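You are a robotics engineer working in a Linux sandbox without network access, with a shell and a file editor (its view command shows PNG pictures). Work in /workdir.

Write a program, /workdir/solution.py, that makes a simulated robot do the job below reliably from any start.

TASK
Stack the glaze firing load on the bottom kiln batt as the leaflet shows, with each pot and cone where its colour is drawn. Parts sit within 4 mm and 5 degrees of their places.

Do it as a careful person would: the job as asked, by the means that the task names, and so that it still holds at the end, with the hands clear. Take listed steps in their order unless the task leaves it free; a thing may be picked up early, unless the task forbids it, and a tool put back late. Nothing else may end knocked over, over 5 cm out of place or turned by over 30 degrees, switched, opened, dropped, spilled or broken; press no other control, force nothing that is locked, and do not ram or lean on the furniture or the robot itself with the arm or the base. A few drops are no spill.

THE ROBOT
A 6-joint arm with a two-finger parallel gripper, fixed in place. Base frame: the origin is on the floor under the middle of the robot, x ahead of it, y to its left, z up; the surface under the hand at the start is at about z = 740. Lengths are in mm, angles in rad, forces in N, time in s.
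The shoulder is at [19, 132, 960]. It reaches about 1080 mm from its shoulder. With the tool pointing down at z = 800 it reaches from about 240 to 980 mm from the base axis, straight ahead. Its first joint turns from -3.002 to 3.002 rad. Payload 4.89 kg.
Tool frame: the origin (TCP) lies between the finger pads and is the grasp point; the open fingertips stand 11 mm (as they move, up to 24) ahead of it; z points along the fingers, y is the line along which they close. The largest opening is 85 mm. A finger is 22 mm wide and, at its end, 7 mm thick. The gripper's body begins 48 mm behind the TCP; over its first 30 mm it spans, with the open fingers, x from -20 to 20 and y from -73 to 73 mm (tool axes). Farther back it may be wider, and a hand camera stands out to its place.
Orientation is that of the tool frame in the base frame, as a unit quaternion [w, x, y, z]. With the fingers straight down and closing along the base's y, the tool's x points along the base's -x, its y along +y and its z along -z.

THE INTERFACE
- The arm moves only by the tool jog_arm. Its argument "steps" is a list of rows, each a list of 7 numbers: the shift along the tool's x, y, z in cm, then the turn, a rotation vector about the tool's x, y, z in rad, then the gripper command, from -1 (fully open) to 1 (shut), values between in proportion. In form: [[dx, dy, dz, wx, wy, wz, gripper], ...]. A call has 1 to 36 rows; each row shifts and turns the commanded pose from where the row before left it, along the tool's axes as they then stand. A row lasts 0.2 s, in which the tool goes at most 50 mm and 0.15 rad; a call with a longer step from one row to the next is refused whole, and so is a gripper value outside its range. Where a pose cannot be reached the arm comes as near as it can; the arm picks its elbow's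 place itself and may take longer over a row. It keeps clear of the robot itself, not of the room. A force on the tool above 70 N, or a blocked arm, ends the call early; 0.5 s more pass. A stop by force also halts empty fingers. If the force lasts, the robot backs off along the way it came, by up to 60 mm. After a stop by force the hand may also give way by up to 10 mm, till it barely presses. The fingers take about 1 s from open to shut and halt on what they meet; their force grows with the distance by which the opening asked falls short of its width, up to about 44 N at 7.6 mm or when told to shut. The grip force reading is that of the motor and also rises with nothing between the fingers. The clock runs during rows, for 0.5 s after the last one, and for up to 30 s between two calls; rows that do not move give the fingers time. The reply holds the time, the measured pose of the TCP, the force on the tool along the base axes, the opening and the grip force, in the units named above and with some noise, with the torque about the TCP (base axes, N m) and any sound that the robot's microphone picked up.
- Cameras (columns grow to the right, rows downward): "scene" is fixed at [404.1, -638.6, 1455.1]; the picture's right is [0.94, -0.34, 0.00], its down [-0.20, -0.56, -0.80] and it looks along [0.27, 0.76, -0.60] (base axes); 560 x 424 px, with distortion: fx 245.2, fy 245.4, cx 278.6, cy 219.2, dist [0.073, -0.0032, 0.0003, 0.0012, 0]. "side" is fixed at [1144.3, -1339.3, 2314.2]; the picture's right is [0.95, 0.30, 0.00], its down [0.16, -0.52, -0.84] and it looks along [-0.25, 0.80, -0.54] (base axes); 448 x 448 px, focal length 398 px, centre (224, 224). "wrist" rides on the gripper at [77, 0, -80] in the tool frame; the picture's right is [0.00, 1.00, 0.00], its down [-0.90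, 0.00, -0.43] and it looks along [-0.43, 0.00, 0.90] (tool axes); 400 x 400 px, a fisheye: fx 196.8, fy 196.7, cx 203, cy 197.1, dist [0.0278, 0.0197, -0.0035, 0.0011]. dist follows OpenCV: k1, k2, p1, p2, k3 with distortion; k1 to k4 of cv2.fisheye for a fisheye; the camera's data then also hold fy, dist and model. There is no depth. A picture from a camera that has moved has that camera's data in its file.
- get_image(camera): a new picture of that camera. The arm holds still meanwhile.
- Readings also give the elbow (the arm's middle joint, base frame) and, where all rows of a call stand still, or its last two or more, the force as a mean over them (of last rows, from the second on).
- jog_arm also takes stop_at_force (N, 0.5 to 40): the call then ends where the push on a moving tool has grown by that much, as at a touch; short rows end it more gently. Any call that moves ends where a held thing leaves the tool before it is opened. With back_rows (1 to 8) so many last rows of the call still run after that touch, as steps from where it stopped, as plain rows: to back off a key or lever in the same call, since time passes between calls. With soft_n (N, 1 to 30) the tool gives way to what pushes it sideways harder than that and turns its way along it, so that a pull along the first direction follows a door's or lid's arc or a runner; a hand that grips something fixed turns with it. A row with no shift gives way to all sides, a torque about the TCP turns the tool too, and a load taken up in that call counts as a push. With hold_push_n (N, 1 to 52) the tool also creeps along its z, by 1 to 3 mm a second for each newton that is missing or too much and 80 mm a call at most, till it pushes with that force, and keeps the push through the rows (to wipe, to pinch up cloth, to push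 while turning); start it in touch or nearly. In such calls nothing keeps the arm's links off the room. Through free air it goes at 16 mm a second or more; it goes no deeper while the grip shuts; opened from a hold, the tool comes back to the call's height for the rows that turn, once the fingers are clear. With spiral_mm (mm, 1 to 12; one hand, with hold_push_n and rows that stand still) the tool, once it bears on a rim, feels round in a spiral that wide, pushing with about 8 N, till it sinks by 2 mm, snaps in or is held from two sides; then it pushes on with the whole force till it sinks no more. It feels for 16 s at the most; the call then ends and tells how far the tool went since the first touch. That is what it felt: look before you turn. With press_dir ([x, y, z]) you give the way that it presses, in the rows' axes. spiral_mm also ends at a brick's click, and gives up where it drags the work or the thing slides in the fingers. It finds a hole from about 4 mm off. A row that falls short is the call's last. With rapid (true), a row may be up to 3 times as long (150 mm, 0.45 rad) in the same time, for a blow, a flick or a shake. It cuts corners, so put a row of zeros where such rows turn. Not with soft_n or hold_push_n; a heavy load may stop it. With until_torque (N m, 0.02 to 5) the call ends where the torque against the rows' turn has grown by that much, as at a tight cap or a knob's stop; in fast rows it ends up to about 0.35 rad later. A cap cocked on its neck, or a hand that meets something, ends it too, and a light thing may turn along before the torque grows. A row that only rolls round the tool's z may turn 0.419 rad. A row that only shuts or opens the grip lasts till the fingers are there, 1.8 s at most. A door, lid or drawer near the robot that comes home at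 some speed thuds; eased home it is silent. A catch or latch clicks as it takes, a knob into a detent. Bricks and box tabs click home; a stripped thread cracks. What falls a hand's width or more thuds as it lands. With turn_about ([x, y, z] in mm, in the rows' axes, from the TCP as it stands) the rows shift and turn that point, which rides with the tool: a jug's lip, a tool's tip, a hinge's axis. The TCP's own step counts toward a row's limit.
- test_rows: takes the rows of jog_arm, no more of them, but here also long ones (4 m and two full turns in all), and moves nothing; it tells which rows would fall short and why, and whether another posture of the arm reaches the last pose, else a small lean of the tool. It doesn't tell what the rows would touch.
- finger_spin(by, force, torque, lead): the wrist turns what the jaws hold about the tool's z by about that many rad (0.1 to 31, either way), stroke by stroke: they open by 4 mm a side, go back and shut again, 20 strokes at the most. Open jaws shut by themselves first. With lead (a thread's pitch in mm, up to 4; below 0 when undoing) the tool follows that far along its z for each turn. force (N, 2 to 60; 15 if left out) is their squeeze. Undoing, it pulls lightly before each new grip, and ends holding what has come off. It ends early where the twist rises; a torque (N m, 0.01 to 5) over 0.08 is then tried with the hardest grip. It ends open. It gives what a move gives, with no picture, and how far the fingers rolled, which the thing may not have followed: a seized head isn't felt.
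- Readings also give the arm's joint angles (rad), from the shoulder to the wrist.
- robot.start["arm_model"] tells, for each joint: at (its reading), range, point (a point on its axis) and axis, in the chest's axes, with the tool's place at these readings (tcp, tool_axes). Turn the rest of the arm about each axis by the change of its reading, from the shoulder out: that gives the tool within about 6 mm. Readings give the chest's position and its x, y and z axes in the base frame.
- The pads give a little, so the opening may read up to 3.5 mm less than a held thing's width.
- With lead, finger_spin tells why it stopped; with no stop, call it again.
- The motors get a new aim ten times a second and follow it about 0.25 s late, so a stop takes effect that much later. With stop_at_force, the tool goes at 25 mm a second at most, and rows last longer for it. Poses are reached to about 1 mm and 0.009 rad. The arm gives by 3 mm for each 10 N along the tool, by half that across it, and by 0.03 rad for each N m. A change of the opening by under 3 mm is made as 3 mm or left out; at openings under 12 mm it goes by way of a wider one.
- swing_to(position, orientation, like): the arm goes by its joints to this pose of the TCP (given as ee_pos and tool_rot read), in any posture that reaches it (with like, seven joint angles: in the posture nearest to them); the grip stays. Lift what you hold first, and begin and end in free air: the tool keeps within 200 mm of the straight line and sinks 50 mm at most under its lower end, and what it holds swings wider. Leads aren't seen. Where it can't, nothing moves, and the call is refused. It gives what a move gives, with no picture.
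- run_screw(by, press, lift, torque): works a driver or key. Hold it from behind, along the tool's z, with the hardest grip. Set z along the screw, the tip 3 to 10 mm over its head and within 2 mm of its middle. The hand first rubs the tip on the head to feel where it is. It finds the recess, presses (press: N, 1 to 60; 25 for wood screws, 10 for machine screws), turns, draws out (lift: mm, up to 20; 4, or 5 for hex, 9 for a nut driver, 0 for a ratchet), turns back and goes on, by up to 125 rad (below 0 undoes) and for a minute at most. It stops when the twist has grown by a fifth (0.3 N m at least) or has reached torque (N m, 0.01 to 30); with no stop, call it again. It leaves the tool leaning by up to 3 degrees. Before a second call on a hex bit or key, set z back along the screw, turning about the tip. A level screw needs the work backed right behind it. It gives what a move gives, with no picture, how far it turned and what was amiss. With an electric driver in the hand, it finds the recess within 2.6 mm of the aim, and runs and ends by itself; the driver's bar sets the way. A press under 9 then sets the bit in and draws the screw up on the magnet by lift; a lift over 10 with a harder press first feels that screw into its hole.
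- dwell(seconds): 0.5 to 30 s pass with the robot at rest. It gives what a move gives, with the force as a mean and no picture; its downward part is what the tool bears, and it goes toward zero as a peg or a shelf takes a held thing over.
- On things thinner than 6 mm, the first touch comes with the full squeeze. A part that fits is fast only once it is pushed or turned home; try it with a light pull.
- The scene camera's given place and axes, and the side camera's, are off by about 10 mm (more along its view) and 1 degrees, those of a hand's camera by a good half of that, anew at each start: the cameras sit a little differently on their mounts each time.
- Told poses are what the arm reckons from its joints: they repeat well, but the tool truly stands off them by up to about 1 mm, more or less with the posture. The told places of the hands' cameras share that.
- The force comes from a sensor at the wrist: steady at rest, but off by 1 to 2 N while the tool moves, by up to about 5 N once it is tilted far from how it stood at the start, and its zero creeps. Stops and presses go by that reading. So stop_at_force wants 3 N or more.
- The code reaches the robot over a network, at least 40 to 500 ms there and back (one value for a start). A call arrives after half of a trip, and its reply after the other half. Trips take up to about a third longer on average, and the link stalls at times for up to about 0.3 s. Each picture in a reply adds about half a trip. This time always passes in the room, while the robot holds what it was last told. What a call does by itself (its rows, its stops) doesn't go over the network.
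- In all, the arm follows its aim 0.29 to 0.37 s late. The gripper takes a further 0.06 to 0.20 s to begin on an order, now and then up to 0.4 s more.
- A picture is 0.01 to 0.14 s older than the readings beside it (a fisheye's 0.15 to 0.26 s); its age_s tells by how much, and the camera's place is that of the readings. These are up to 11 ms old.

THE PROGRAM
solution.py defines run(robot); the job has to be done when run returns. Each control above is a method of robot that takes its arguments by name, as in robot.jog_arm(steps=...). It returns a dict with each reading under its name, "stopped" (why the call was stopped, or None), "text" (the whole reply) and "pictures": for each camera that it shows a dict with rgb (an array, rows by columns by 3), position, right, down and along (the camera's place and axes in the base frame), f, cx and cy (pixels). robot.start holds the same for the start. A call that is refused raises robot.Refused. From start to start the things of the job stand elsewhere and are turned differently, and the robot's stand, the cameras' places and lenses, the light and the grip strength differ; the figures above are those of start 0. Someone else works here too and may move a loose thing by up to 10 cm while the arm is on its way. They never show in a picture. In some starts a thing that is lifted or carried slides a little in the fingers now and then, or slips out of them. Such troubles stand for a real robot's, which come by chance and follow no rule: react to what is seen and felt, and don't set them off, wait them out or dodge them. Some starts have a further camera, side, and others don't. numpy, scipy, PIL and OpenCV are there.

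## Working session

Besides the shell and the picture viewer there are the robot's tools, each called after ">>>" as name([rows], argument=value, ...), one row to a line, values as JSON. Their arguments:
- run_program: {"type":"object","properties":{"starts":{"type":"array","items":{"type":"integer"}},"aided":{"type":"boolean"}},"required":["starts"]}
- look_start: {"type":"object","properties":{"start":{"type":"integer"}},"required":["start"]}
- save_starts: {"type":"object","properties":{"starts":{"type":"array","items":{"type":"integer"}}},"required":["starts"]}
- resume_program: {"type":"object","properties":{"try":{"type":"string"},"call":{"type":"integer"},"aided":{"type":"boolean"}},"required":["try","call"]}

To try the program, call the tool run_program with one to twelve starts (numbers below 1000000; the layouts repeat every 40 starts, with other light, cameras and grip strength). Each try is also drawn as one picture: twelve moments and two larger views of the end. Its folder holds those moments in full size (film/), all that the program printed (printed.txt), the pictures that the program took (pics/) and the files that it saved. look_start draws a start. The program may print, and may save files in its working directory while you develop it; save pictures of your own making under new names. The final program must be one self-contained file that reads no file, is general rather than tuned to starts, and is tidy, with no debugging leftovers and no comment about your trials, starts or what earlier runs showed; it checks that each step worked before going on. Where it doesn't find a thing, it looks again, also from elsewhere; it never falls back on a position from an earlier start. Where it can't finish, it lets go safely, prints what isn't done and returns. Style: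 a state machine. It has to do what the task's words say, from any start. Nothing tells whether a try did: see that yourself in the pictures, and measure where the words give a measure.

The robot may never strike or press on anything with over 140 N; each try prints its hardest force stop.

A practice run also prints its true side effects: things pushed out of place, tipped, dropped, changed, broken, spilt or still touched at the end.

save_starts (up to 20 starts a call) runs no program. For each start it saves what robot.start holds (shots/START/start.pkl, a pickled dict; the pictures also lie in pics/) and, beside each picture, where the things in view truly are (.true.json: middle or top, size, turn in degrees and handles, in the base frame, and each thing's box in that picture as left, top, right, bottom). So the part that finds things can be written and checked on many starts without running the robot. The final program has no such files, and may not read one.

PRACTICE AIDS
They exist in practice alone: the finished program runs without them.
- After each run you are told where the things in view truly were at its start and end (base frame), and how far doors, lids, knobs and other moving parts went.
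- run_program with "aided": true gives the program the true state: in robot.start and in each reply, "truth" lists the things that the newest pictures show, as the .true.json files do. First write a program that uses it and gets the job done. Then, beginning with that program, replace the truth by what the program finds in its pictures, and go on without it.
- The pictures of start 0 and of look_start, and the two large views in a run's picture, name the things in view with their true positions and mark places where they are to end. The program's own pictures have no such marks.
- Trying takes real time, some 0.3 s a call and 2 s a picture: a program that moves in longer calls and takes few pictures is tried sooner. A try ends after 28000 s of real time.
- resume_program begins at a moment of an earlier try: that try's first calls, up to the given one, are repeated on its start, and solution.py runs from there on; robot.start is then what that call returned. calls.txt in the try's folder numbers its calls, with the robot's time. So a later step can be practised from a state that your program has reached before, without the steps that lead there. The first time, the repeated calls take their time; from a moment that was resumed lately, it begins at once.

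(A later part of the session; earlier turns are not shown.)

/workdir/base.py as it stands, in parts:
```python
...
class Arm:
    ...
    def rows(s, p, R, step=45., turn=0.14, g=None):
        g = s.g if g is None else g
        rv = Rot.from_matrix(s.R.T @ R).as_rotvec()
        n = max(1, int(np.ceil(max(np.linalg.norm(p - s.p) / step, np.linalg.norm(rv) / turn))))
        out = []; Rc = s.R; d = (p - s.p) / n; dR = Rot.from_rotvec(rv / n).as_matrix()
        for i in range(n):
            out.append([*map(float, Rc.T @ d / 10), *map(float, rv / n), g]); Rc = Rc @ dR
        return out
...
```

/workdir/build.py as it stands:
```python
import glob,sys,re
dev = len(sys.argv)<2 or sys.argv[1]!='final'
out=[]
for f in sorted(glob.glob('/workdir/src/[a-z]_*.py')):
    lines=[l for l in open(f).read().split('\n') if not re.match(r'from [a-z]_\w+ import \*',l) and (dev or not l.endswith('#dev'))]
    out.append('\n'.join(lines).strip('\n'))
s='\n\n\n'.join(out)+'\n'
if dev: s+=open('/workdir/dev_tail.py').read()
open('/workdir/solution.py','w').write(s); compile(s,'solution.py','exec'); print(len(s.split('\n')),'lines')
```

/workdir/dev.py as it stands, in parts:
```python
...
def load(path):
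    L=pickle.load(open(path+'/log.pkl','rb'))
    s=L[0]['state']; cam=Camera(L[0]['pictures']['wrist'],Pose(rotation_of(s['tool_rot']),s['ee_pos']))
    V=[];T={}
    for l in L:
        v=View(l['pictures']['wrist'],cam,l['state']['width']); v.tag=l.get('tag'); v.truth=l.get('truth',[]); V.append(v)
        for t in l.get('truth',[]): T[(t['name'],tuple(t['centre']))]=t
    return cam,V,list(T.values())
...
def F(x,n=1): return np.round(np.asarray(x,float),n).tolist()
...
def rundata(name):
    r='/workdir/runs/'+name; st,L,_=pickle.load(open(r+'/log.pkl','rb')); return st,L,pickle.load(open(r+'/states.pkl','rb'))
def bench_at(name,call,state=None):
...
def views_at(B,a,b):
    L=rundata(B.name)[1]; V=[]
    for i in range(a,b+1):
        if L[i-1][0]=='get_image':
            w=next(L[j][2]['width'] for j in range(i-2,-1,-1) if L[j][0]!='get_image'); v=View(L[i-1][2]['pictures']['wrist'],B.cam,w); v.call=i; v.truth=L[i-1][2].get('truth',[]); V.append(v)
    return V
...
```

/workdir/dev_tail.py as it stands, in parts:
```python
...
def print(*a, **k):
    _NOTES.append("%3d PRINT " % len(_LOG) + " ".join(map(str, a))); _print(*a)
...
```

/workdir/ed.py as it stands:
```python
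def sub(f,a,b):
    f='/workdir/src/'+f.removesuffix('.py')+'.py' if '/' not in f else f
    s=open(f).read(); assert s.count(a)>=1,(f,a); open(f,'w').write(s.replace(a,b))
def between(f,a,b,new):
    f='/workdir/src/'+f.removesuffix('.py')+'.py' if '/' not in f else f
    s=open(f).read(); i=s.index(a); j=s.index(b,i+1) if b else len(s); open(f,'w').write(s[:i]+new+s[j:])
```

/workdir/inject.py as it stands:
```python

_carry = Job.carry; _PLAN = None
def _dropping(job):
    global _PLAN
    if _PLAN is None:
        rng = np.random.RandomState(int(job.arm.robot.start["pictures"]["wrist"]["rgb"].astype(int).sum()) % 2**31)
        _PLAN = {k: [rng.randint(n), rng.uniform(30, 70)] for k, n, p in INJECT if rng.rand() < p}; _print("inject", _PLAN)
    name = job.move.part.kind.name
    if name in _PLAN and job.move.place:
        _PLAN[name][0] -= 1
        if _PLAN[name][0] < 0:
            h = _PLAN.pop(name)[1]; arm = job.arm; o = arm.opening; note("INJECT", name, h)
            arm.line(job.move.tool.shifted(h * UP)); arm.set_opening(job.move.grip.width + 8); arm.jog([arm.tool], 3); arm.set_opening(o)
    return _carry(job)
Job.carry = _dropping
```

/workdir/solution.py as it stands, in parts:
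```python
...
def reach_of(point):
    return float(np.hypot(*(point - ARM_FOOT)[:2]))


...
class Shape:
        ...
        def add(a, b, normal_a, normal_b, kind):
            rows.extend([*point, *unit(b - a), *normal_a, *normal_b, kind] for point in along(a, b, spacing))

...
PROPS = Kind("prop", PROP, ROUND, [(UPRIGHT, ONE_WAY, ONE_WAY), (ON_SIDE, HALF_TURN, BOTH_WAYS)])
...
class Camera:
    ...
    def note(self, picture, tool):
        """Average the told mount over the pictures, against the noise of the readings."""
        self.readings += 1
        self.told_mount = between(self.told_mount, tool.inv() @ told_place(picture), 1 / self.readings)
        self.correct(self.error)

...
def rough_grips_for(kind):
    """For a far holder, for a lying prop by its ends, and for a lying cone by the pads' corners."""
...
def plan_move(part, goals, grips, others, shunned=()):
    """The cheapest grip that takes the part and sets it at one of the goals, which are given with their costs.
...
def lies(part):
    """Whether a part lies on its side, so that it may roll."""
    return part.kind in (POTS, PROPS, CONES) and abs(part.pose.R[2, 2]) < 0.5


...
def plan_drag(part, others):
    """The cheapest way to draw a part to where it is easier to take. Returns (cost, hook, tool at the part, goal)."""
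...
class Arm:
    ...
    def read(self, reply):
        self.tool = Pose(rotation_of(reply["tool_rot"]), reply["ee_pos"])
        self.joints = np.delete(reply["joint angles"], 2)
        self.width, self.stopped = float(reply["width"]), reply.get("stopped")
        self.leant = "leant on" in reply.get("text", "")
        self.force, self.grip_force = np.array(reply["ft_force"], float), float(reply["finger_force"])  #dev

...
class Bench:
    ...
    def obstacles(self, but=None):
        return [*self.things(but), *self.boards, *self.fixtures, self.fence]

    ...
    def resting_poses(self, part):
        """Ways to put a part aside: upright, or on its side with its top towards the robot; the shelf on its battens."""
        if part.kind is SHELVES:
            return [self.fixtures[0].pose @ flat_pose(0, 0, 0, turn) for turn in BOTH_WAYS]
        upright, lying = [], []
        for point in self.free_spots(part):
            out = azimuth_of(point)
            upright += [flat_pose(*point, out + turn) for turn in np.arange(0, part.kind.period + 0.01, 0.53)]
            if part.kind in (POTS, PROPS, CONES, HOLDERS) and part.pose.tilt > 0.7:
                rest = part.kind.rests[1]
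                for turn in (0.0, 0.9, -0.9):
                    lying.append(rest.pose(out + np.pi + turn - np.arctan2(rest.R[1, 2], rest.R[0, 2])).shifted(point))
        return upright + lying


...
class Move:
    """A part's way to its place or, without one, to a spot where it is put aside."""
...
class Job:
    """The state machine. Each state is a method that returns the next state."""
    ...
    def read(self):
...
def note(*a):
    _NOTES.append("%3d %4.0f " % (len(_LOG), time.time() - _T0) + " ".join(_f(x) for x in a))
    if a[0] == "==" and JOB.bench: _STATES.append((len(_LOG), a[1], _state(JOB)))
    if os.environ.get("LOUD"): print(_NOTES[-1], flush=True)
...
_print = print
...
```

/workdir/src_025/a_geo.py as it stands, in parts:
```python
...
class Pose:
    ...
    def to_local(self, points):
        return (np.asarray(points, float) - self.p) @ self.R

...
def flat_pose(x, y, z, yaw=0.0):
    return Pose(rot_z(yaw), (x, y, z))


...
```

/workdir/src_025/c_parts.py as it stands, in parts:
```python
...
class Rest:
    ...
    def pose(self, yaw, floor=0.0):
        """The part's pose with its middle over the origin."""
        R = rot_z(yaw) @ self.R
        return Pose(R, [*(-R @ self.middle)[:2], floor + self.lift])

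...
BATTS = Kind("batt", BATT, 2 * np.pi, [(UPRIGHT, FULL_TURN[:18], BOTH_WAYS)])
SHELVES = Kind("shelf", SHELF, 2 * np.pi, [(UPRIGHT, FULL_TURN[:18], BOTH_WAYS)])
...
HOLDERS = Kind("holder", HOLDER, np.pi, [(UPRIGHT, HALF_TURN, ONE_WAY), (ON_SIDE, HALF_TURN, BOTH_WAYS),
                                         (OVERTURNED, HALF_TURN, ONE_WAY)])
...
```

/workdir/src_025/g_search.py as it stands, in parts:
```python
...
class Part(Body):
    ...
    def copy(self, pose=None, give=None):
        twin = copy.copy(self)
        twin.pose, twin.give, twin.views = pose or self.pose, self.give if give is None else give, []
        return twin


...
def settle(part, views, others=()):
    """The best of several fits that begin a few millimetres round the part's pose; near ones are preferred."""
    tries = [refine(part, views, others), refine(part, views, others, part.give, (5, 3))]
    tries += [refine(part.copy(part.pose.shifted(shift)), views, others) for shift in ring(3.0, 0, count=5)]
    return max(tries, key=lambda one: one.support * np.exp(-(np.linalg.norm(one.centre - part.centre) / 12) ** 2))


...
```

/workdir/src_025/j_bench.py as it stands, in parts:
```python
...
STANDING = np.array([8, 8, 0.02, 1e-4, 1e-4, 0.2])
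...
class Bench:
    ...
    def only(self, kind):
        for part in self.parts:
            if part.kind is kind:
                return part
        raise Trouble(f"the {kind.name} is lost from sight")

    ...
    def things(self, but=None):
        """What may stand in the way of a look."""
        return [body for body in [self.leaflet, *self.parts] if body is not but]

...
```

```bash
cd /workdir && grep -n "def settle" -A22 src/g_search.py; grep -n "class Part" -A45 src/g_search.py; grep -n "def nearest_views" -A14 src/g_search.py; grep -n -A12 "shelf at" runs/025_start2053/notes.txt | cut -c1-200 | head -60; tail -45 runs/025_start2053/notes.txt | cut -c1-200
```

```text
164:def settle(part, views, others=()):
165-    """The best of several fits that begin a few millimetres round the part's pose; near ones are preferred."""
166-    tries = [refine(part, views, others), refine(part, views, others, part.give, (5, 3))]
167-    tries += [refine(part.copy(part.pose.shifted(shift)), views, others) for shift in ring(3.0, 0, count=5)]
168-    return max(tries, key=lambda one: one.support * np.exp(-(np.linalg.norm(one.centre - part.centre) / 12) ** 2))
169-
170-
171-def polish(part, views, others=()):
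172-    """The best of several fits for a part that may also be tilted."""
173-    tries = [refine(part, views, others, give) for give in (None, LEVEL, LOOSE)]
174-    start = max(tries[:2], key=lambda one: one.score)
175-    for lean in 0.25 * np.array([(1, 0, 0), (-1, 0, 0), (0, 1, 0), (0, -1, 0)]):
176-        tries.append(refine(part.copy(start.pose.turned(lean, start.centre)), views, others))
177-    return max(tries, key=lambda one: one.score)
178-
179-
180-def right_way_round(part, views, others):
181-    """The part's pose; a lying prop's is turned end for end if its white spigot shows at the other end."""
182-
183-    def spigot_shows(pose):
184-        spigot, stem = (Body(shape, pose, colour="white") for shape in (SPIGOT, STEM))
185-        return np.subtract(colour_inside(spigot, views, [stem, *others]), 0.6).sum()
186-
14:class Part(Body):
15-    """A body of a known kind and colour."""
16-
17-    def __init__(self, kind, colour, pose, give=LOOSE):
18-        super().__init__(kind.shape, pose, give, colour)
19-        self.kind, self.held, self.views, self.lead = kind, False, [], 1.0
20-
21-    @property
22-    def sunk(self):
23-        """A standing cone's foot is out of sight in its hole."""
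24-        return 12.0 if self.kind is CONES and self.pose.tilt < 0.5 and not self.held else -np.inf
25-
26-    @property
27-    def score(self):
28-        return self.support * self.match
29-
30-    @property
31-    def rank(self):
32-        """The score, with a lead for parts that stand as they should, and for those that stood there before."""
33-        return self.score * self.lead * (1.0 if self.pose.tilt < 0.7 else 0.7)
34-
35-    def copy(self, pose=None, give=None):
36-        twin = copy.copy(self)
37-        twin.pose, twin.give, twin.views = pose or self.pose, self.give if give is None else give, []
38-        return twin
39-
40-
41-def unhidden(view, colour, known):
42-    """1 where the picture can tell about this colour: not on the hand, the leaflet or things of that colour."""
43-    screens = [body for body in known if body.colour == colour or body.shape is LEAFLET]
44-    key = tuple(body.pose for body in screens)
45-    if view.maps.get("screens") != key:
46-        view.maps["screens"], view.maps["unhidden"] = key, view.clear * (1 - view.covered(screens))
47-    return view.maps["unhidden"]
48-
49-
50-class Volume:
51-    """A grid of points over a level frame, which tells where all views agree on a colour."""
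52-
53-    def __init__(self, views, frame, size, step, heights):
54-        self.views, self.frame, self.step, self.heights = views, frame, step, np.asarray(heights, float)
55-        self.xs, self.ys = (np.arange(-half, half + 1, step) for half in np.array(size) / 2)
56-        x, y = np.meshgrid(self.xs, self.ys)
57-        plan = frame.to_world(np.dstack([x, y, np.full(x.shape, -frame.p[2])]))
58-        self.pixels = [np.vstack([view.pixels(plan + z * UP).round().astype(np.int16) for z in heights])
59-                       for view in views]
120:def nearest_views(views, point, count, known=()):
121-    """The views that show the point from closest by."""
122-    screens = [body for body in known if body.shape is LEAFLET]
123-    showing = [view for view in views if view.shows(view.pixels(point))[0]
124-               and not any(screen.hides(point[None], view.place.p)[0] for screen in screens)]
125-    return sorted(showing, key=lambda view: np.linalg.norm(view.place.p - point))[:count]
126-
127-
128-def colour_inside(body, views, others=()):
129-    """How much the visible points of a body look like its colour. A white flank takes the colour of its floor."""
130-    points, inside = body.shape.roof(body.pose.R[2]) if body.colour == "white" else body.shape.inner, []
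131-    points = body.pose.to_world(points[points[:, 2] > body.sunk])
132-    for view in views:
133-        pixels = view.pixels(points)
134-        keep = view.shows(pixels)
206:191  775 plan step 5: white shelf at [0.0, 0.0] on the batt <715.3 -215.3 769.0 y-87.8 t0.0> 0.17 (-5.00 None 0.00 0.00 0.00 1.57 [-0.51 0.71 1.56 2.27 1.57 -0.55])
207-191  775 == LOCATE
208-193  782 locate [-0.15 0.44 0.01] 0.79 0.75 409 (0.95 0.99 0.99 0.88)
209-193  782 == PICK
210-196  791 gripped <0.7 0.4 0.4 y-0.3 t0.3> [-0.30 0.20 -0.20] 29.60 21.90
211-198  798 == CARRY
212-199  804 == PLACE
213-200  808 in hand True [0.67 -0.07 -0.33] 0.12 0.84 264 29.60
214-200  808 track batt <-0.1 4.8 -0.0 y0.1 t0.0> 0.93 44
215-202  823 in hand True [0.03 0.00 -0.24] -0.12 0.87 264 29.60
216-202  823 track batt <-0.2 -0.4 -0.0 y0.1 t0.0> 0.82 46
217-206  842 probe 0 True [-0.23 0.60 1.15] [0.60 -0.70 -3.90]
218-206  842 == RELEASE
265 1032 plan step 8: grey cone at [36.0, 0.0] on the holder <600.5 -220.0 749.0 y27.1 t0.0> 2.79 (15.00 None 0.00 4.00 0.00 4.19 [-0.62 0.52 1.91 2.44 1.57 1.00])
265 1032 == LOCATE
267 1037 locate [-0.16 -0.86 0.00] 0.56 0.95 78 (0.99 0.96)
267 1037 == PICK
270 1043 gripped <0.0 -0.1 -0.5 y-0.4 t0.3> [0.20 -0.50 -0.20] 13.60 27.80
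272 1047 == CARRY
273 1050 == PLACE
274 1052 in hand True [0.13 -0.21 -0.02] 0.53 0.69 32 13.60
274 1052 track holder <-0.5 -0.2 0.0 y-0.1 t0.0> 0.70 143
276 1060 in hand True [0.20 0.06 -0.01] 0.37 0.61 32 13.60
276 1061 track holder <0.1 -0.1 0.0 y0.1 t0.0> 0.67 120
280 1076 probe 0 True [0.06 -0.61 0.42] [-0.20 -0.30 0.10]
280 1076 == RELEASE
282 1081 == CHECK
283 1082 track holder <0.4 0.1 -0.0 y-0.1 t0.0> 0.74 143
283 1082 check <1.3 0.8 -0.0 y119.7 t0.0> 0.66 79
283 1082 == CHOOSE
283 1086 plan step 8: red cone at [-36.0, 0.0] on the holder <602.6 -280.7 749.0 y-96.1 t0.0> 2.73 (15.00 None 0.00 4.00 0.00 0.00 [-0.70 0.57 1.83 2.40 1.57 0.98])
283 1086 == LOCATE
285 1092 locate [-0.02 -0.17 0.00] 0.59 0.99 78 (0.99)
285 1092 == PICK
288 1098 gripped <-0.4 0.1 0.3 y-0.2 t0.4> [-0.20 -0.10 -0.40] 13.60 16.50
290 1102 == CARRY
291 1110 == PLACE
292 1112 in hand True [0.13 -0.08 0.00] 0.10 0.55 30 13.60
292 1112 track holder <0.0 -0.0 -0.0 y0.3 t0.0> 0.82 73
294 1118 in hand True [0.17 0.02 0.00] 0.03 0.41 30 13.60
294 1119 track holder <0.1 -0.1 -0.0 y-0.3 t0.0> 0.76 57
295 1130 probe 0 True [0.17 -0.31 0.38] [-0.30 -0.30 -0.20]
295 1130 == RELEASE
297 1136 == CHECK
298 1137 track holder <-0.2 0.5 0.0 y0.4 t0.0> 0.74 129
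298 1137 check <1.8 0.5 -0.0 y-0.3 t0.0> 0.56 79
298 1137 == CHOOSE
298 1137 == INSPECT
310 1168 track shelf <0.3 0.1 0.1 y0.0 t0.0> 0.63 2228
310 1168 review step 6: pink pot at [-66.0, 36.0] on the shelf <0.8 0.5 0.0 y-5.0 t0.0> 0.62 622
310 1169 review step 6: green pot at [66.0, 36.0] on the shelf <0.9 0.3 0.0 y-10.2 t0.0> 0.62 681
310 1169 review step 7: terracotta holder at [0.0, -48.0] on the shelf <1.5 0.8 0.0 y-0.3 t0.0> 0.64 1096
310 1169 review step 8: red cone at [-36.0, 0.0] on the holder <0.5 -0.1 0.0 y0.5 t0.0> 0.55 424
310 1170 review step 8: white cone at [0.0, 0.0] on the holder <0.6 0.3 0.0 y-0.7 t0.0> 0.58 422
310 1170 review step 8: grey cone at [36.0, 0.0] on the holder <0.2 0.6 0.0 y-0.6 t0.0> 0.54 345
310 1170 == CHOOSE
310 1170 == FINISH
311 PRINT The load is stacked.
```

```bash
cd /workdir && export OMP_NUM_THREADS=1 OPENBLAS_NUM_THREADS=1 && cat > t_stat2.py <<'E'
from dev import *
C=pickle.load(open('v/ends.pkl','rb')); rows=[]
for r,T in C.items():
    name=r.split('/')[1]
    if not T: continue
    rundata.cache_clear(); st,L,S=rundata(name)
    b=[t for t in T if 'batt' in t[0]][0]; tb=flat_pose(*b[1][:2],744,np.radians(b[2]))
    th=[t for t in T if 'holder' in t[0]][0]; ts=[t for t in T if 'shelf' in t[0]][0]
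    B=bench_at(name,len(L),'FINISH'); eb=B.only(BATTS).pose
    true=lambda t: eb.R.T@(np.array([*t[1][:2],0])-[*b[1][:2],0])
    est=lambda p: eb.to_local(p.pose.p)
    # state just before the first cone
    c=[s[0] for s in S if s[1]=='LOCATE' and any(p[5] and p[0]=='cone' for p in s[2]['parts'])][0]; B1=bench_at(name,c,'LOCATE')
    est1=lambda k: B1.only(BATTS).pose.to_local(B1.only(k).pose.p)
    V=views_at(B,len(L)-13,len(L))[-6:]
    bt=settle(B.only(BATTS).copy(give=STANDING),V[:3],B.things(B.only(BATTS)))
    sh=settle(B.only(SHELVES).copy(give=STANDING),V[:3],B.things(B.only(SHELVES)))
    ho=settle(B.only(HOLDERS).copy(give=STANDING),V[:3],B.things(B.only(HOLDERS)))
    row=np.array([true(ts)[:2],true(th)[:2]+[0,48],est(B.only(SHELVES))[:2],est(B.only(HOLDERS))[:2]+[0,48],est1(SHELVES)[:2],est1(HOLDERS)[:2]+[0,48],bt.pose.to_local(sh.pose.p)[:2],bt.pose.to_local(ho.pose.p)[:2]+[0,48]])
    rows.append(row); print(name,F(row),bt.seen,round(bt.support,2),flush=True)
R=np.array(rows); pickle.dump(R,open('v/stat2.pkl','wb'))
for n,i,j in (('shelf end',2,0),('holder end',3,1),('shelf check',4,0),('holder check',5,1),('shelf refit',6,0),('holder refit',7,1)):
    d=R[:,i]-R[:,j]; print(n,'mean',F(d.mean(0),2),'sd',F(d.std(0),2),'est rms',F(np.sqrt((R[:,i]**2).mean(0)),2))
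print('true rms',F(np.sqrt((R[:,:2]**2).mean(0)),2))
E
timeout 570 python t_stat2.py
```

```text
020_start1083 [[0.1, 1.0], [-0.5, 2.0], [1.0, 1.7], [0.1, 2.1], [0.4, 1.8], [-1.6, 1.1], [-0.3, 1.5], [-1.2, 1.8]] 126 0.8
020_start1085 [[-2.0, -0.3], [-0.3, -0.7], [-1.4, -0.2], [-0.1, -0.1], [-1.2, -0.2], [-0.2, -0.8], [-1.3, -0.1], [0.0, 0.0]] 224 0.92
020_start1088 [[0.0, 1.0], [-0.3, -0.0], [-0.9, 0.9], [-0.5, 0.3], [-1.2, 0.7], [-1.4, 0.1], [-1.0, 0.6], [-0.5, 0.0]] 172 0.94
020_start1089 [[-1.1, 0.9], [0.0, 1.8], [-0.9, 1.1], [-0.4, 2.5], [-1.1, 0.9], [0.3, 0.9], [-1.1, 1.2], [-0.6, 2.5]] 210 0.64
020_start1093 [[0.0, 0.0], [0.9, -2.0], [0.4, -0.1], [1.2, -1.9], [0.2, -0.0], [0.7, -1.1], [-0.3, -0.4], [0.6, -2.1]] 215 0.73
020_start1095 [[0.0, 0.0], [1.4, 1.3], [-0.7, -0.2], [0.9, 1.7], [-0.3, 0.0], [0.7, 1.1], [-0.3, -0.4], [1.2, 1.6]] 247 0.78
020_start1101 [[-0.0, 1.0], [0.4, 2.0], [-0.1, 1.5], [0.5, 1.7], [-0.6, 1.4], [-1.3, 1.0], [0.0, 1.4], [0.4, 1.5]] 213 0.66
021_start1131 [[-0.1, 1.0], [0.1, 1.7], [-0.4, 0.8], [-0.2, 1.2], [-0.7, 0.8], [-0.2, 0.4], [0.4, 1.0], [0.5, 1.5]] 124 0.89
021_start1138 [[-0.0, 1.4], [0.2, 1.3], [0.3, 1.4], [0.3, 1.6], [0.1, 1.6], [-0.4, 1.2], [0.7, 1.5], [0.7, 1.7]] 220 0.92
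021_start1141 [[0.0, -1.0], [0.3, 0.0], [0.3, -0.3], [0.1, 0.5], [0.1, -0.2], [1.0, 0.7], [0.7, -0.7], [0.4, -0.0]] 216 0.7
021_start1155 [[-0.1, 1.4], [0.4, 1.1], [-0.3, 1.4], [0.3, 0.7], [-0.2, 1.4], [0.4, 0.6], [0.0, 1.3], [0.6, 0.6]] 158 0.92
021_start1156 [[0.0, 2.0], [1.8, 1.0], [-0.6, 1.8], [0.7, 1.1], [-0.2, 1.8], [0.5, 0.7], [-0.2, 2.0], [0.8, 1.2]] 170 0.72
021_start1186 [[1.6, 1.6], [0.9, 0.6], [0.7, 1.1], [0.1, 0.7], [1.1, 1.1], [1.1, 1.2], [0.7, 0.7], [-0.1, 0.3]] 222 0.92
023_start1168 [[-1.0, 0.0], [-0.3, 1.0], [-1.0, 0.9], [-0.5, 0.9], [-1.2, 0.3], [-1.2, 0.2], [-1.5, 0.6], [-0.7, 0.6]] 220 0.93
023_start1169 [[1.1, -0.9], [1.3, -1.1], [0.6, -0.2], [0.9, -0.6], [0.5, -0.4], [-0.0, -0.0], [1.1, -0.1], [1.2, -0.6]] 223 0.9
023_start1178 [[0.7, -0.7], [0.9, -0.8], [0.5, -0.4], [0.6, -0.5], [0.1, -0.3], [-1.0, 0.2], [1.0, -0.6], [1.2, -0.7]] 197 0.63
023_start1181 [[-1.0, -1.0], [0.2, -2.0], [-1.1, -0.9], [0.5, -1.3], [-0.9, -0.9], [-0.6, -0.8], [-0.3, -1.3], [1.2, -1.7]] 221 0.64
023_start1184 [[-1.2, -0.7], [1.1, -0.1], [-1.0, -0.5], [1.1, 0.4], [-1.3, -0.7], [-0.1, 0.9], [-0.7, -0.9], [1.4, 0.0]] 196 0.67
023_start1185 [[-0.8, 1.1], [-0.2, 1.5], [-0.6, 0.7], [-0.4, 0.9], [-1.0, 0.6], [-1.1, 1.0], [-0.6, 0.7], [-0.4, 0.7]] 124 0.86
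023_start1226 [[-0.7, 1.9], [-1.4, 0.9], [-1.4, 1.4], [-1.5, 0.9], [-1.7, 1.3], [-1.8, 0.4], [-0.9, 1.3], [-1.2, 0.8]] 224 0.91
023_start1266 [[0.6, 1.3], [0.6, 1.5], [0.2, 1.4], [0.4, 1.6], [-0.1, 1.3], [-0.3, 1.5], [0.8, 1.1], [0.7, 1.3]] 222 0.92
025_start2015 [[-0.1, -1.0], [-1.7, 0.8], [-0.9, -0.9], [-1.8, 0.4], [-0.4, -1.3], [-0.6, -0.2], [-0.6, -1.0], [-1.5, 0.3]] 275 0.77
025_start2020 [[1.0, -0.2], [0.7, 1.7], [0.5, 0.3], [0.4, 1.9], [1.0, 0.2], [0.9, 1.2], [0.3, 0.1], [0.3, 1.6]] 222 0.86
025_start2025 [[1.1, 0.8], [0.8, 1.3], [0.6, 1.0], [0.5, 1.1], [0.4, 1.1], [0.1, 0.5], [0.9, 0.7], [0.6, 0.7]] 78 0.83
025_start2042 [[1.0, -0.2], [-0.5, -0.3], [1.1, -0.5], [-0.1, -0.1], [0.9, -0.6], [0.5, -0.7], [1.0, -0.3], [-0.3, -0.1]] 123 0.75
025_start2049 [[-0.1, 1.0], [0.1, 0.8], [-0.2, 1.0], [-0.1, 1.4], [0.2, 0.4], [0.4, 0.5], [0.1, 0.9], [-0.0, 1.3]] 223 0.9
025_start2053 [[1.0, 1.0], [1.9, 1.0], [0.8, 0.7], [1.9, 1.0], [0.5, 0.6], [1.2, 0.4], [0.5, 0.3], [1.7, 0.7]] 217 0.67
025_start2059 [[-1.0, 1.0], [-1.2, 2.0], [-0.6, 1.1], [-1.1, 1.7], [-0.4, 0.6], [0.7, 0.2], [-0.5, 1.4], [-1.0, 2.0]] 170 0.84
025_start2069 [[1.1, -0.9], [0.5, -0.3], [0.8, -1.2], [0.2, -0.9], [1.1, -1.4], [0.7, -0.7], [0.8, -1.3], [0.1, -1.0]] 273 0.8
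shelf end mean [-0.14, 0.08] sd [0.45, 0.38] est rms [0.78, 1.0]
holder end mean [-0.15, 0.1] sd [0.35, 0.38] est rms [0.78, 1.25]
shelf check mean [-0.21, -0.02] sd [0.44, 0.39] est rms [0.8, 0.98]
holder check mean [-0.37, -0.23] sd [0.87, 0.75] est rms [0.86, 0.8]
shelf refit mean [-0.02, -0.05] sd [0.47, 0.39] est rms [0.75, 1.0]
holder refit mean [-0.07, -0.06] sd [0.43, 0.4] est rms [0.86, 1.22]
true rms [[0.84, 1.04], [0.91, 1.28]]
```

```bash
cd /workdir && python - <<'E'
from ed import *
sub('j_bench','"""Ways to put a part aside: upright, or on its side with its top towards the robot; the shelf on its battens."""','"""Ways to put a part aside: upright, or lying with its top towards the robot; the shelf on its battens."""')
E
cat > force.py <<'E'

_direct = Job.direct_move; _FORCED = set()
def _forcing(job, pairs):
    seed = int(job.arm.robot.start["pictures"]["wrist"]["rgb"].astype(int).sum())
    for place, part in sorted(pairs, key=lambda pair: -reach_of(pair[1].centre)):
        name, others = part.kind.name, job.bench.obstacles(part)
        if name == "setter" and name not in _FORCED or name in ("pot", "prop") and lies(part) and name not in _FORCED:
            _FORCED.add(name); cost, *plan = plan_drag(part, others)
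            _print("forced drag", name, round(cost, 1)); note("FORCED drag", name, cost, part.pose, plan[2], plan[1])
            if cost < np.inf: return Move(part, None, *plan)
        elif name == "prop" and lies(part) and "ends" not in _FORCED:
            _FORCED.add("ends")
            cost, *plan = plan_move(part, [(0.0, p) for p in job.bench.resting_poses(part)], rough_grips_for(PROPS), others)
            _print("forced ends", round(cost, 1)); note("FORCED ends", cost, part.pose, plan[2], plan[1])
            if cost < np.inf: return Move(part, None, *plan)
    return _direct(job, pairs)
Job.direct_move = _forcing
E
python build.py && echo 'INJECT = [("cone", 3, 0.8)]' >> solution.py && cat inject.py force.py >> solution.py && python -c "compile(open('solution.py').read(),'s','exec')"
```

```text
2584 lines
```

>>> run_program(starts=[2084,2085,2089,2093,2099,2102,2107,2113], aided=true)

```text
start 2084: the program ran to its end; ended at 888 s after 363 calls; force stops 0; side effects: none; picture: runs/026_start2084/film.png
truly, at the start (base frame, mm): bottom kiln batt middle [800.0, 50.0, 750.0], turned 90.0 degrees; kiln prop middle [537.0, -341.0, 776.0], turned 109.0 degrees; round setter middle [827.0, -331.0, 754.0], turned 117.0 degrees; kiln prop middle [643.0, -213.0, 785.0], turned -179.0 degrees; round setter middle [910.0, -278.0, 754.0], turned -150.0 degrees; kiln prop middle [628.0, 72.0, 776.0], turned 109.0 degrees; round setter middle [840.0, -118.0, 754.0], turned -168.0 degrees; blue thumb pot middle [728.0, -208.0, 771.0], turned 95.0 degrees; yellow thumb pot middle [728.0, -306.0, 771.0], turned 66.0 degrees; teal thumb pot middle [926.0, -167.0, 771.0], turned 144.0 degrees; pink thumb pot middle [832.0, -219.0, 771.0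], turned -30.0 degrees; green thumb pot middle [741.0, -84.0, 764.0], turned -177.0 degrees; perforated shelf middle [727.0, 330.0, 773.0], turned 82.0 degrees; cone holder middle [927.0, 263.0, 757.0], turned -111.0 degrees; red firing cone middle [851.0, 375.0, 779.0], turned 82.0 degrees; white firing cone middle [835.0, 256.0, 779.0], turned 82.0 degrees
truly, at the end (base frame, mm): bottom kiln batt middle [800.0, 50.0, 750.0], turned 90.0 degrees; kiln prop middle [858.0, 137.0, 788.0], turned 159.0 degrees; round setter middle [768.0, 110.0, 757.0], turned 147.0 degrees; kiln prop middle [858.0, -38.0, 788.0], turned -154.0 degrees; kiln prop middle [742.0, 51.0, 788.0], turned 100.0 degrees; round setter middle [768.0, -10.0, 757.0], turned -161.0 degrees; blue thumb pot middle [768.0, -11.0, 779.0], turned 106.0 degrees; teal thumb pot middle [767.0, 109.0, 779.0], turned 165.0 degrees; pink thumb pot middle [764.0, -15.0, 848.0], turned -14.0 degrees; green thumb pot middle [765.0, 118.0, 848.0], turned 26.0 degrees; perforated shelf middle [800.0, 50.0, 822.0], turned 89.0 degrees; cone holder middle [848.0, 52.0, 834.0], turned -90.0 degrees; red firing cone middle [848.0, 18.0, 860.0], turned -151.0 degrees; white firing cone middle [850.0, 52.0, 860.0], turned 89.0 degrees; grey firing cone middle [848.0, 91.0, 860.0], turned -150.0 degrees; ware board middle [801.0, 321.0, 754.0], turned 83.0 degrees
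forced drag setter 1.1
inject {'cone': [2, 56.41067916705142]}
forced drag pot 0.7
carry: the cone has left the fingers
The load is stacked.
calls 363 real 1522 cpu 175

start 2085: the program ran to its end; ended at 1447 s after 474 calls; force stops 0; side effects: none; picture: runs/026_start2085/film.png
truly, at the start (base frame, mm): bottom kiln batt middle [860.0, 144.0, 750.0], turned 171.0 degrees; kiln prop middle [634.0, -293.0, 785.0], turned -172.0 degrees; round setter middle [924.0, -43.0, 751.0], turned -64.0 degrees; kiln prop middle [578.0, -130.0, 753.0], turned -94.0 degrees; round setter middle [729.0, -180.0, 754.0], turned -56.0 degrees; kiln prop middle [615.0, 8.0, 776.0], turned -165.0 degrees; round setter middle [899.0, -148.0, 754.0], turned -20.0 degrees; blue thumb pot middle [825.0, -92.0, 771.0], turned 90.0 degrees; yellow thumb pot middle [744.0, -268.0, 771.0], turned 90.0 degrees; teal thumb pot middle [825.0, -268.0, 771.0], turned 90.0 degrees; pink thumb pot middle [825.0, -180.0, 771.0], turned 90.0 degrees; green thumb pot middle [730.0, -81.0, 771.0], turned -76.0 degrees; perforated shelf middle [715.0, 409.0, 773.0], turned 83.0 degrees; cone holder middle [943.0, 454.0, 757.0], turned -163.0 degrees; red firing cone middle [838.0, 455.0, 779.0], turned 83.0 degrees; white firing cone middle [824.0, 336.0, 779.0], turned 83.0 degrees
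truly, at the end (base frame, mm): bottom kiln batt middle [860.0, 144.0, 750.0], turned 171.0 degrees; kiln prop middle [783.0, 216.0, 788.0], turned -132.0 degrees; round setter middle [916.0, 103.0, 757.0], turned -58.0 degrees; kiln prop middle [957.0, 188.0, 788.0], turned 88.0 degrees; round setter middle [866.0, 179.0, 757.0], turned -32.0 degrees; kiln prop middle [852.0, 87.0, 788.0], turned -156.0 degrees; round setter middle [796.0, 123.0, 757.0], turned -5.0 degrees; blue thumb pot middle [916.0, 103.0, 779.0], turned 108.0 degrees; yellow thumb pot middle [867.0, 181.0, 779.0], turned 126.0 degrees; teal thumb pot middle [798.0, 122.0, 779.0], turned 111.0 degrees; pink thumb pot middle [921.0, 98.0, 848.0], turned 103.0 degrees; green thumb pot middle [791.0, 119.0, 848.0], turned -62.0 degrees; perforated shelf middle [862.0, 144.0, 822.0], turned 171.0 degrees; cone holder middle [869.0, 192.0, 834.0], turned 171.0 degrees; red firing cone middle [903.0, 185.0, 860.0], turned -69.0 degrees; white firing cone middle [871.0, 190.0, 860.0], turned 51.0 degrees
forced drag setter 0.7
inject {'cone': [2, 30.023235819498314]}
pick: the fingers shut to 39 mm on the pot
forced drag prop 9.7
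forced ends inf
carry: the cone has left the fingers
pick: the cone has left the fingers
pick: the cone has left the fingers
pick: the cone has left the fingers
The load is stacked.
calls 474 real 2580 cpu 466

start 2089: the program ran to its end; ended at 1896 s after 580 calls; force stops 0; side effects: none; picture: runs/026_start2089/film.png
truly, at the start (base frame, mm): bottom kiln batt middle [850.0, 179.0, 750.0], turned 175.0 degrees; kiln prop middle [548.0, -235.0, 776.0], turned 23.0 degrees; round setter middle [942.0, -213.0, 754.0], turned 165.0 degrees; kiln prop middle [603.0, -101.0, 753.0], turned -94.0 degrees; round setter middle [892.0, -127.0, 754.0], turned 3.0 degrees; kiln prop middle [651.0, 124.0, 776.0], turned -172.0 degrees; round setter middle [945.0, 2.0, 754.0], turned 129.0 degrees; blue thumb pot middle [829.0, -14.0, 771.0], turned 142.0 degrees; yellow thumb pot middle [760.0, -228.0, 771.0], turned -164.0 degrees; teal thumb pot middle [835.0, -211.0, 771.0], turned 89.0 degrees; pink thumb pot middle [809.0, -135.0, 771.0], turned 61.0 degrees; green thumb pot middle [758.0, -34.0, 771.0], turned 89.0 degrees; perforated shelf middle [710.0, 434.0, 773.0], turned 95.0 degrees; cone holder middle [928.0, 519.0, 757.0], turned -100.0 degrees; red firing cone middle [822.0, 503.0, 779.0], turned 95.0 degrees; white firing cone middle [832.0, 383.0, 779.0], turned 95.0 degrees
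truly, at the end (base frame, mm): bottom kiln batt middle [850.0, 179.0, 750.0], turned 175.0 degrees; kiln prop middle [845.0, 121.0, 788.0], turned 85.0 degrees; round setter middle [852.0, 214.0, 757.0], turned -166.0 degrees; kiln prop middle [942.0, 229.0, 788.0], turned -19.0 degrees; round setter middle [786.0, 152.0, 757.0], turned 21.0 degrees; kiln prop middle [767.0, 244.0, 788.0], turned -170.0 degrees; round setter middle [906.0, 141.0, 757.0], turned 133.0 degrees; blue thumb pot middle [906.0, 141.0, 779.0], turned 158.0 degrees; yellow thumb pot middle [852.0, 215.0, 779.0], turned -129.0 degrees; teal thumb pot middle [787.0, 151.0, 779.0], turned 109.0 degrees; pink thumb pot middle [911.0, 136.0, 848.0], turned 86.0 degrees; green thumb pot middle [780.0, 148.0, 848.0], turned 107.0 degrees; perforated shelf middle [849.0, 178.0, 822.0], turned 175.0 degrees; cone holder middle [852.0, 225.0, 834.0], turned -4.0 degrees; red firing cone middle [850.0, 511.0, 752.0], turned 168.0 degrees; white firing cone middle [853.0, 223.0, 860.0], turned 56.0 degrees
forced drag setter 1.1
pick: stopped in row 4: the held thing left the tool; the commanded pose is now the measured one
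inject {'cone': [2, 45.952003693824764]}
pick: the setter has left the fingers
forced drag prop 2.1
forced ends inf
carry: the cone has left the fingers
pick: the hand didn't get down to the cone freely
pick: the hand didn't get down to the cone freely
pick: the fingers shut to 8 mm on the cone
pick: the hand didn't get down to the cone freely
pick: the fingers shut to 5 mm on the cone
pick: the fingers shut to 6 mm on the cone
pick: the fingers shut to 6 mm on the cone
Not done: step 7: terracotta holder at [0.0, -48.0] on the shelf
Not done: step 8: red cone at [-36.0, 0.0] on the holder
Not done: step 8: white cone at [0.0, 0.0] on the holder
Not done: step 8: grey cone at [36.0, 0.0] on the holder
calls 580 real 3606 cpu 914

start 2093: the program ran to its end; ended at 1136 s after 390 calls; force stops 0; side effects: none; picture: runs/026_start2093/film.png
truly, at the start (base frame, mm): bottom kiln batt middle [644.0, 58.0, 750.0], turned -91.0 degrees; kiln prop middle [852.0, 462.0, 753.0], turned -82.0 degrees; round setter middle [541.0, 425.0, 754.0], turned 120.0 degrees; kiln prop middle [880.0, 295.0, 776.0], turned -10.0 degrees; round setter middle [509.0, 316.0, 754.0], turned -4.0 degrees; kiln prop middle [815.0, 15.0, 776.0], turned -4.0 degrees; round setter middle [541.0, 240.0, 754.0], turned -87.0 degrees; blue thumb pot middle [627.0, 330.0, 771.0], turned 64.0 degrees; yellow thumb pot middle [706.0, 224.0, 771.0], turned -102.0 degrees; teal thumb pot middle [612.0, 421.0, 771.0], turned -87.0 degrees; pink thumb pot middle [714.0, 354.0, 771.0], turned 95.0 degrees; green thumb pot middle [627.0, 227.0, 771.0], turned 104.0 degrees; perforated shelf middle [715.0, -214.0, 773.0], turned -88.0 degrees; cone holder middle [498.0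, -95.0, 757.0], turned 67.0 degrees; red firing cone middle [600.0, -279.0, 779.0], turned -88.0 degrees; white firing cone middle [595.0, -159.0, 779.0], turned -88.0 degrees
truly, at the end (base frame, mm): bottom kiln batt middle [644.0, 58.0, 750.0], turned -91.0 degrees; kiln prop middle [583.0, -29.0, 788.0], turned 84.0 degrees; round setter middle [674.0, -3.0, 757.0], turned 79.0 degrees; kiln prop middle [588.0, 146.0, 788.0], turned -14.0 degrees; round setter middle [608.0, 58.0, 757.0], turned -26.0 degrees; kiln prop middle [702.0, 56.0, 788.0], turned 13.0 degrees; round setter middle [676.0, 116.0, 757.0], turned -98.0 degrees; teal thumb pot middle [674.0, -3.0, 779.0], turned -132.0 degrees; pink thumb pot middle [681.0, 122.0, 848.0], turned 79.0 degrees; green thumb pot middle [678.0, -11.0, 848.0], turned 76.0 degrees; perforated shelf middle [644.0, 57.0, 822.0], turned -92.0 degrees; cone holder middle [595.0, 57.0, 834.0], turned 89.0 degrees; red firing cone middle [593.0, 93.0, 860.0], turned -91.0 degrees; white firing cone middle [596.0, 59.0, 860.0], turned 149.0 degrees; grey firing cone middle [592.0, 22.0, 860.0], turned -91.0 degrees; ware board middle [638.0, -222.0, 754.0], turned -87.0 degrees
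forced drag setter 0.4
inject {'cone': [0, 65.62556482566279]}
forced drag prop 2.7
forced ends inf
carry: the cone has left the fingers
pick: the cone has left the fingers
The load is stacked.
calls 390 real 2174 cpu 358

start 2099: the program ran to its end; ended at 1160 s after 435 calls; force stops 0; side effects: none; picture: runs/026_start2099/film.png
truly, at the start (base frame, mm): bottom kiln batt middle [780.0, 96.0, 750.0], turned 93.0 degrees; kiln prop middle [669.0, -296.0, 785.0], turned -7.0 degrees; round setter middle [930.0, -272.0, 754.0], turned 127.0 degrees; kiln prop middle [579.0, -228.0, 753.0], turned -90.0 degrees; round setter middle [906.0, -180.0, 754.0], turned 90.0 degrees; kiln prop middle [623.0, 114.0, 776.0], turned -13.0 degrees; round setter middle [944.0, -49.0, 753.0], turned 136.0 degrees; blue thumb pot middle [858.0, -81.0, 771.0], turned 158.0 degrees; yellow thumb pot middle [744.0, -268.0, 771.0], turned 90.0 degrees; teal thumb pot middle [839.0, -280.0, 771.0], turned -95.0 degrees; pink thumb pot middle [793.0, -193.0, 771.0], turned -99.0 degrees; green thumb pot middle [753.0, -115.0, 771.0], turned -137.0 degrees; perforated shelf middle [714.0, 415.0, 773.0], turned 91.0 degrees; cone holder middle [950.0, 297.0, 757.0], turned 132.0 degrees; red firing cone middle [831.0, 476.0, 779.0], turned 91.0 degrees; white firing cone middle [833.0, 356.0, 779.0], turned 91.0 degrees
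truly, at the end (base frame, mm): bottom kiln batt middle [780.0, 96.0, 750.0], turned 93.0 degrees; kiln prop middle [843.0, 11.0, 788.0], turned 21.0 degrees; round setter middle [746.0, 154.0, 757.0], turned 157.0 degrees; kiln prop middle [834.0, 186.0, 788.0], turned 0.0 degrees; round setter middle [752.0, 34.0, 757.0], turned 100.0 degrees; kiln prop middle [723.0, 93.0, 788.0], turned -14.0 degrees; round setter middle [816.0, 97.0, 757.0], turned 137.0 degrees; blue thumb pot middle [752.0, 34.0, 779.0], turned 172.0 degrees; teal thumb pot middle [747.0, 154.0, 779.0], turned -64.0 degrees; pink thumb pot middle [749.0, 28.0, 848.0], turned -76.0 degrees; green thumb pot middle [742.0, 159.0, 848.0], turned -113.0 degrees; perforated shelf middle [781.0, 95.0, 822.0], turned 93.0 degrees; cone holder middle [829.0, 97.0, 834.0], turned 94.0 degrees; red firing cone middle [834.0, 63.0, 860.0], turned 93.0 degrees; white firing cone middle [828.0, 100.0, 860.0], turned -147.0 degrees; grey firing cone middle [828.0, 133.0, 860.0], turned 95.0 degrees
forced drag setter 1.2
inject {'cone': [0, 54.37868054856634]}
forced drag prop 2.1
forced ends inf
carry: the cone has left the fingers
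The load is stacked.
calls 435 real 2134 cpu 307

start 2102: the program ran to its end; ended at 1850 s after 532 calls; force stops 0; side effects: none; picture: runs/026_start2102/film.png
truly, at the start (base frame, mm): bottom kiln batt middle [857.0, 7.0, 750.0], turned -95.0 degrees; kiln prop middle [590.0, -427.0, 753.0], turned 132.0 degrees; round setter middle [927.0, -369.0, 754.0], turned -126.0 degrees; kiln prop middle [541.0, -256.0, 776.0], turned 178.0 degrees; round setter middle [934.0, -269.0, 754.0], turned -21.0 degrees; kiln prop middle [668.0, 40.0, 776.0], turned 66.0 degrees; round setter middle [905.0, -192.0, 754.0], turned 90.0 degrees; blue thumb pot middle [830.0, -264.0, 771.0], turned -86.0 degrees; yellow thumb pot middle [729.0, -346.0, 771.0], turned 171.0 degrees; teal thumb pot middle [833.0, -358.0, 771.0], turned 147.0 degrees; pink thumb pot middle [749.0, -261.0, 771.0], turned 44.0 degrees; green thumb pot middle [743.0, -192.0, 771.0], turned 90.0 degrees; perforated shelf middle [738.0, 299.0, 773.0], turned 89.0 degrees; cone holder middle [928.0, 210.0, 757.0], turned -88.0 degrees; red firing cone middle [857.0, 356.0, 779.0], turned 89.0 degrees; white firing cone middle [854.0, 236.0, 779.0], turned 89.0 degrees
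truly, at the end (base frame, mm): bottom kiln batt middle [857.0, 7.0, 750.0], turned -95.0 degrees; kiln prop middle [915.0, 3.0, 788.0], turned -113.0 degrees; round setter middle [893.0, 65.0, 757.0], turned -93.0 degrees; kiln prop middle [792.0, -75.0, 788.0], turned -152.0 degrees; round setter middle [820.0, 11.0, 757.0], turned -3.0 degrees; kiln prop middle [806.0, 100.0, 788.0], turned 70.0 degrees; round setter middle [883.0, -54.0, 757.0], turned 92.0 degrees; blue thumb pot middle [893.0, 66.0, 779.0], turned -66.0 degrees; yellow thumb pot middle [821.0, 12.0, 779.0], turned -155.0 degrees; teal thumb pot middle [882.0, -54.0, 779.0], turned 166.0 degrees; pink thumb pot middle [897.0, 71.0, 848.0], turned 73.0 degrees; green thumb pot middle [886.0, -61.0, 848.0], turned 102.0 degrees; perforated shelf middle [857.0, 8.0, 822.0], turned -95.0 degrees; cone holder middle [805.0, 14.0, 834.0], turned -95.0 degrees; red firing cone middle [801.0, 358.0, 752.0], turned -47.0 degrees; white firing cone middle [805.0, 13.0, 860.0], turned 21.0 degrees
forced drag setter 1.4
inject {'cone': [1, 50.97190278716279]}
forced drag prop 2.1
forced ends 3.4
carry: the cone has left the fingers
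pick: the cone has left the fingers
pick: the cone has left the fingers
choose: there is no grip for step 8: red cone at [-36.0, 0.0] on the holder
pick: the fingers shut to 8 mm on the cone
choose: there is no grip for step 8: red cone at [-36.0, 0.0] on the holder
choose: there is no grip for step 8: red cone at [-36.0, 0.0] on the holder
choose: there is no grip for step 8: red cone at [-36.0, 0.0] on the holder
choose: there is no grip for step 8: red cone at [-36.0, 0.0] on the holder
Not done: step 7: terracotta holder at [0.0, -48.0] on the shelf
Not done: step 8: red cone at [-36.0, 0.0] on the holder
Not done: step 8: white cone at [0.0, 0.0] on the holder
Not done: step 8: grey cone at [36.0, 0.0] on the holder
calls 532 real 3747 cpu 1018

start 2107: the program ran to its end; ended at 1045 s after 426 calls; force stops 0; side effects: none; picture: runs/026_start2107/film.png
truly, at the start (base frame, mm): bottom kiln batt middle [780.0, -9.0, 750.0], turned 88.0 degrees; kiln prop middle [582.0, -391.0, 753.0], turned 92.0 degrees; round setter middle [906.0, -385.0, 754.0], turned -66.0 degrees; kiln prop middle [471.0, -337.0, 776.0], turned -94.0 degrees; round setter middle [945.0, -224.0, 754.0], turned 167.0 degrees; kiln prop middle [636.0, -123.0, 776.0], turned 158.0 degrees; round setter middle [930.0, -137.0, 751.0], turned 122.0 degrees; blue thumb pot middle [735.0, -167.0, 771.0], turned 177.0 degrees; yellow thumb pot middle [744.0, -368.0, 771.0], turned 90.0 degrees; teal thumb pot middle [826.0, -328.0, 771.0], turned 27.0 degrees; pink thumb pot middle [819.0, -259.0, 771.0], turned 91.0 degrees; green thumb pot middle [726.0, -263.0, 771.0], turned 165.0 degrees; perforated shelf middle [712.0, 295.0, 773.0], turned 87.0 degrees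; cone holder middle [928.0, 192.0, 757.0], turned -120.0 degrees; red firing cone middle [832.0, 348.0, 779.0], turned 87.0 degrees; white firing cone middle [826.0, 228.0, 779.0], turned 87.0 degrees
truly, at the end (base frame, mm): bottom kiln batt middle [780.0, -9.0, 750.0], turned 88.0 degrees; kiln prop middle [841.0, 76.0, 788.0], turned -70.0 degrees; round setter middle [750.0, 51.0, 757.0], turned -40.0 degrees; round setter middle [746.0, -69.0, 757.0], turned 166.0 degrees; kiln prop middle [722.0, -8.0, 788.0], turned 166.0 degrees; blue thumb pot middle [747.0, -69.0, 779.0], turned -179.0 degrees; teal thumb pot middle [751.0, 51.0, 779.0], turned 48.0 degrees; pink thumb pot middle [742.0, -75.0, 848.0], turned 101.0 degrees; green thumb pot middle [747.0, 56.0, 848.0], turned -165.0 degrees; perforated shelf middle [780.0, -11.0, 822.0], turned 88.0 degrees; cone holder middle [829.0, -11.0, 834.0], turned -92.0 degrees; red firing cone middle [827.0, -44.0, 860.0], turned -153.0 degrees; white firing cone middle [830.0, -11.0, 860.0], turned 88.0 degrees; grey firing cone middle [829.0, 27.0, 860.0], turned -148.0 degrees; ware board middle [790.0, -280.0, 744.0], turned 90.0 degrees; ware board middle [787.0, 291.0, 754.0], turned 87.0 degrees
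forced drag setter 1.4
inject {'cone': [1, 49.05214587402038]}
forced drag prop 2.1
forced ends 3.4
carry: the cone has left the fingers
The load is stacked.
calls 426 real 1811 cpu 229

start 2113: the program ran to its end; ended at 2119 s after 597 calls; force stops 1, the hardest at 70 N; side effects: none; picture: runs/026_start2113/film.png
truly, at the start (base frame, mm): bottom kiln batt middle [752.0, 52.0, 750.0], turned 140.0 degrees; kiln prop middle [682.0, -334.0, 785.0], turned -13.0 degrees; round setter middle [952.0, -304.0, 754.0], turned 79.0 degrees; kiln prop middle [591.0, -262.0, 753.0], turned -85.0 degrees; round setter middle [920.0, -208.0, 754.0], turned 61.0 degrees; kiln prop middle [662.0, -142.0, 785.0], turned 90.0 degrees; round setter middle [892.0, -127.0, 754.0], turned -109.0 degrees; blue thumb pot middle [756.0, -160.0, 771.0], turned -121.0 degrees; yellow thumb pot middle [743.0, -318.0, 771.0], turned 90.0 degrees; teal thumb pot middle [827.0, -353.0, 771.0], turned 94.0 degrees; pink thumb pot middle [799.0, -236.0, 771.0], turned 97.0 degrees; green thumb pot middle [726.0, -228.0, 771.0], turned -94.0 degrees; perforated shelf middle [715.0, 330.0, 773.0], turned 90.0 degrees; cone holder middle [928.0, 403.0, 757.0], turned -121.0 degrees; red firing cone middle [832.0, 390.0, 779.0], turned 90.0 degrees; white firing cone middle [832.0, 270.0, 779.0], turned 90.0 degrees
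truly, at the end (base frame, mm): bottom kiln batt middle [752.0, 52.0, 750.0], turned 140.0 degrees; kiln prop middle [857.0, 40.0, 788.0], turned 11.0 degrees; round setter middle [686.0, 65.0, 757.0], turned 171.0 degrees; kiln prop middle [722.0, 153.0, 788.0], turned 45.0 degrees; round setter middle [775.0, 79.0, 757.0], turned 81.0 degrees; kiln prop middle [716.0, 8.0, 788.0], turned 130.0 degrees; round setter middle [778.0, -11.0, 757.0], turned -109.0 degrees; blue thumb pot middle [779.0, -12.0, 779.0], turned -105.0 degrees; yellow thumb pot middle [776.0, 79.0, 779.0], turned 126.0 degrees; teal thumb pot middle [686.0, 65.0, 779.0], turned 117.0 degrees; pink thumb pot middle [781.0, -18.0, 848.0], turned 117.0 degrees; green thumb pot middle [680.0, 66.0, 848.0], turned -71.0 degrees; perforated shelf middle [753.0, 51.0, 822.0], turned 140.0 degrees; cone holder middle [784.0, 89.0, 834.0], turned -40.0 degrees; red firing cone middle [812.0, 64.0, 860.0], turned 20.0 degrees; white firing cone middle [802.0, 287.0, 756.0], turned -125.0 degrees
forced drag setter 1.2
inject {'cone': [0, 53.089588645800134]}
forced drag prop 3.0
forced ends inf
carry: the cone has left the fingers
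pick: the hand didn't get down to the cone freely
pick: the fingers shut to 6 mm on the cone
pick: the cone has left the fingers
pick: the cone has left the fingers
pick: the cone has left the fingers
pick: the cone has left the fingers
Not done: step 8: white cone at [0.0, 0.0] on the holder
calls 597 real 4254 cpu 1220
```

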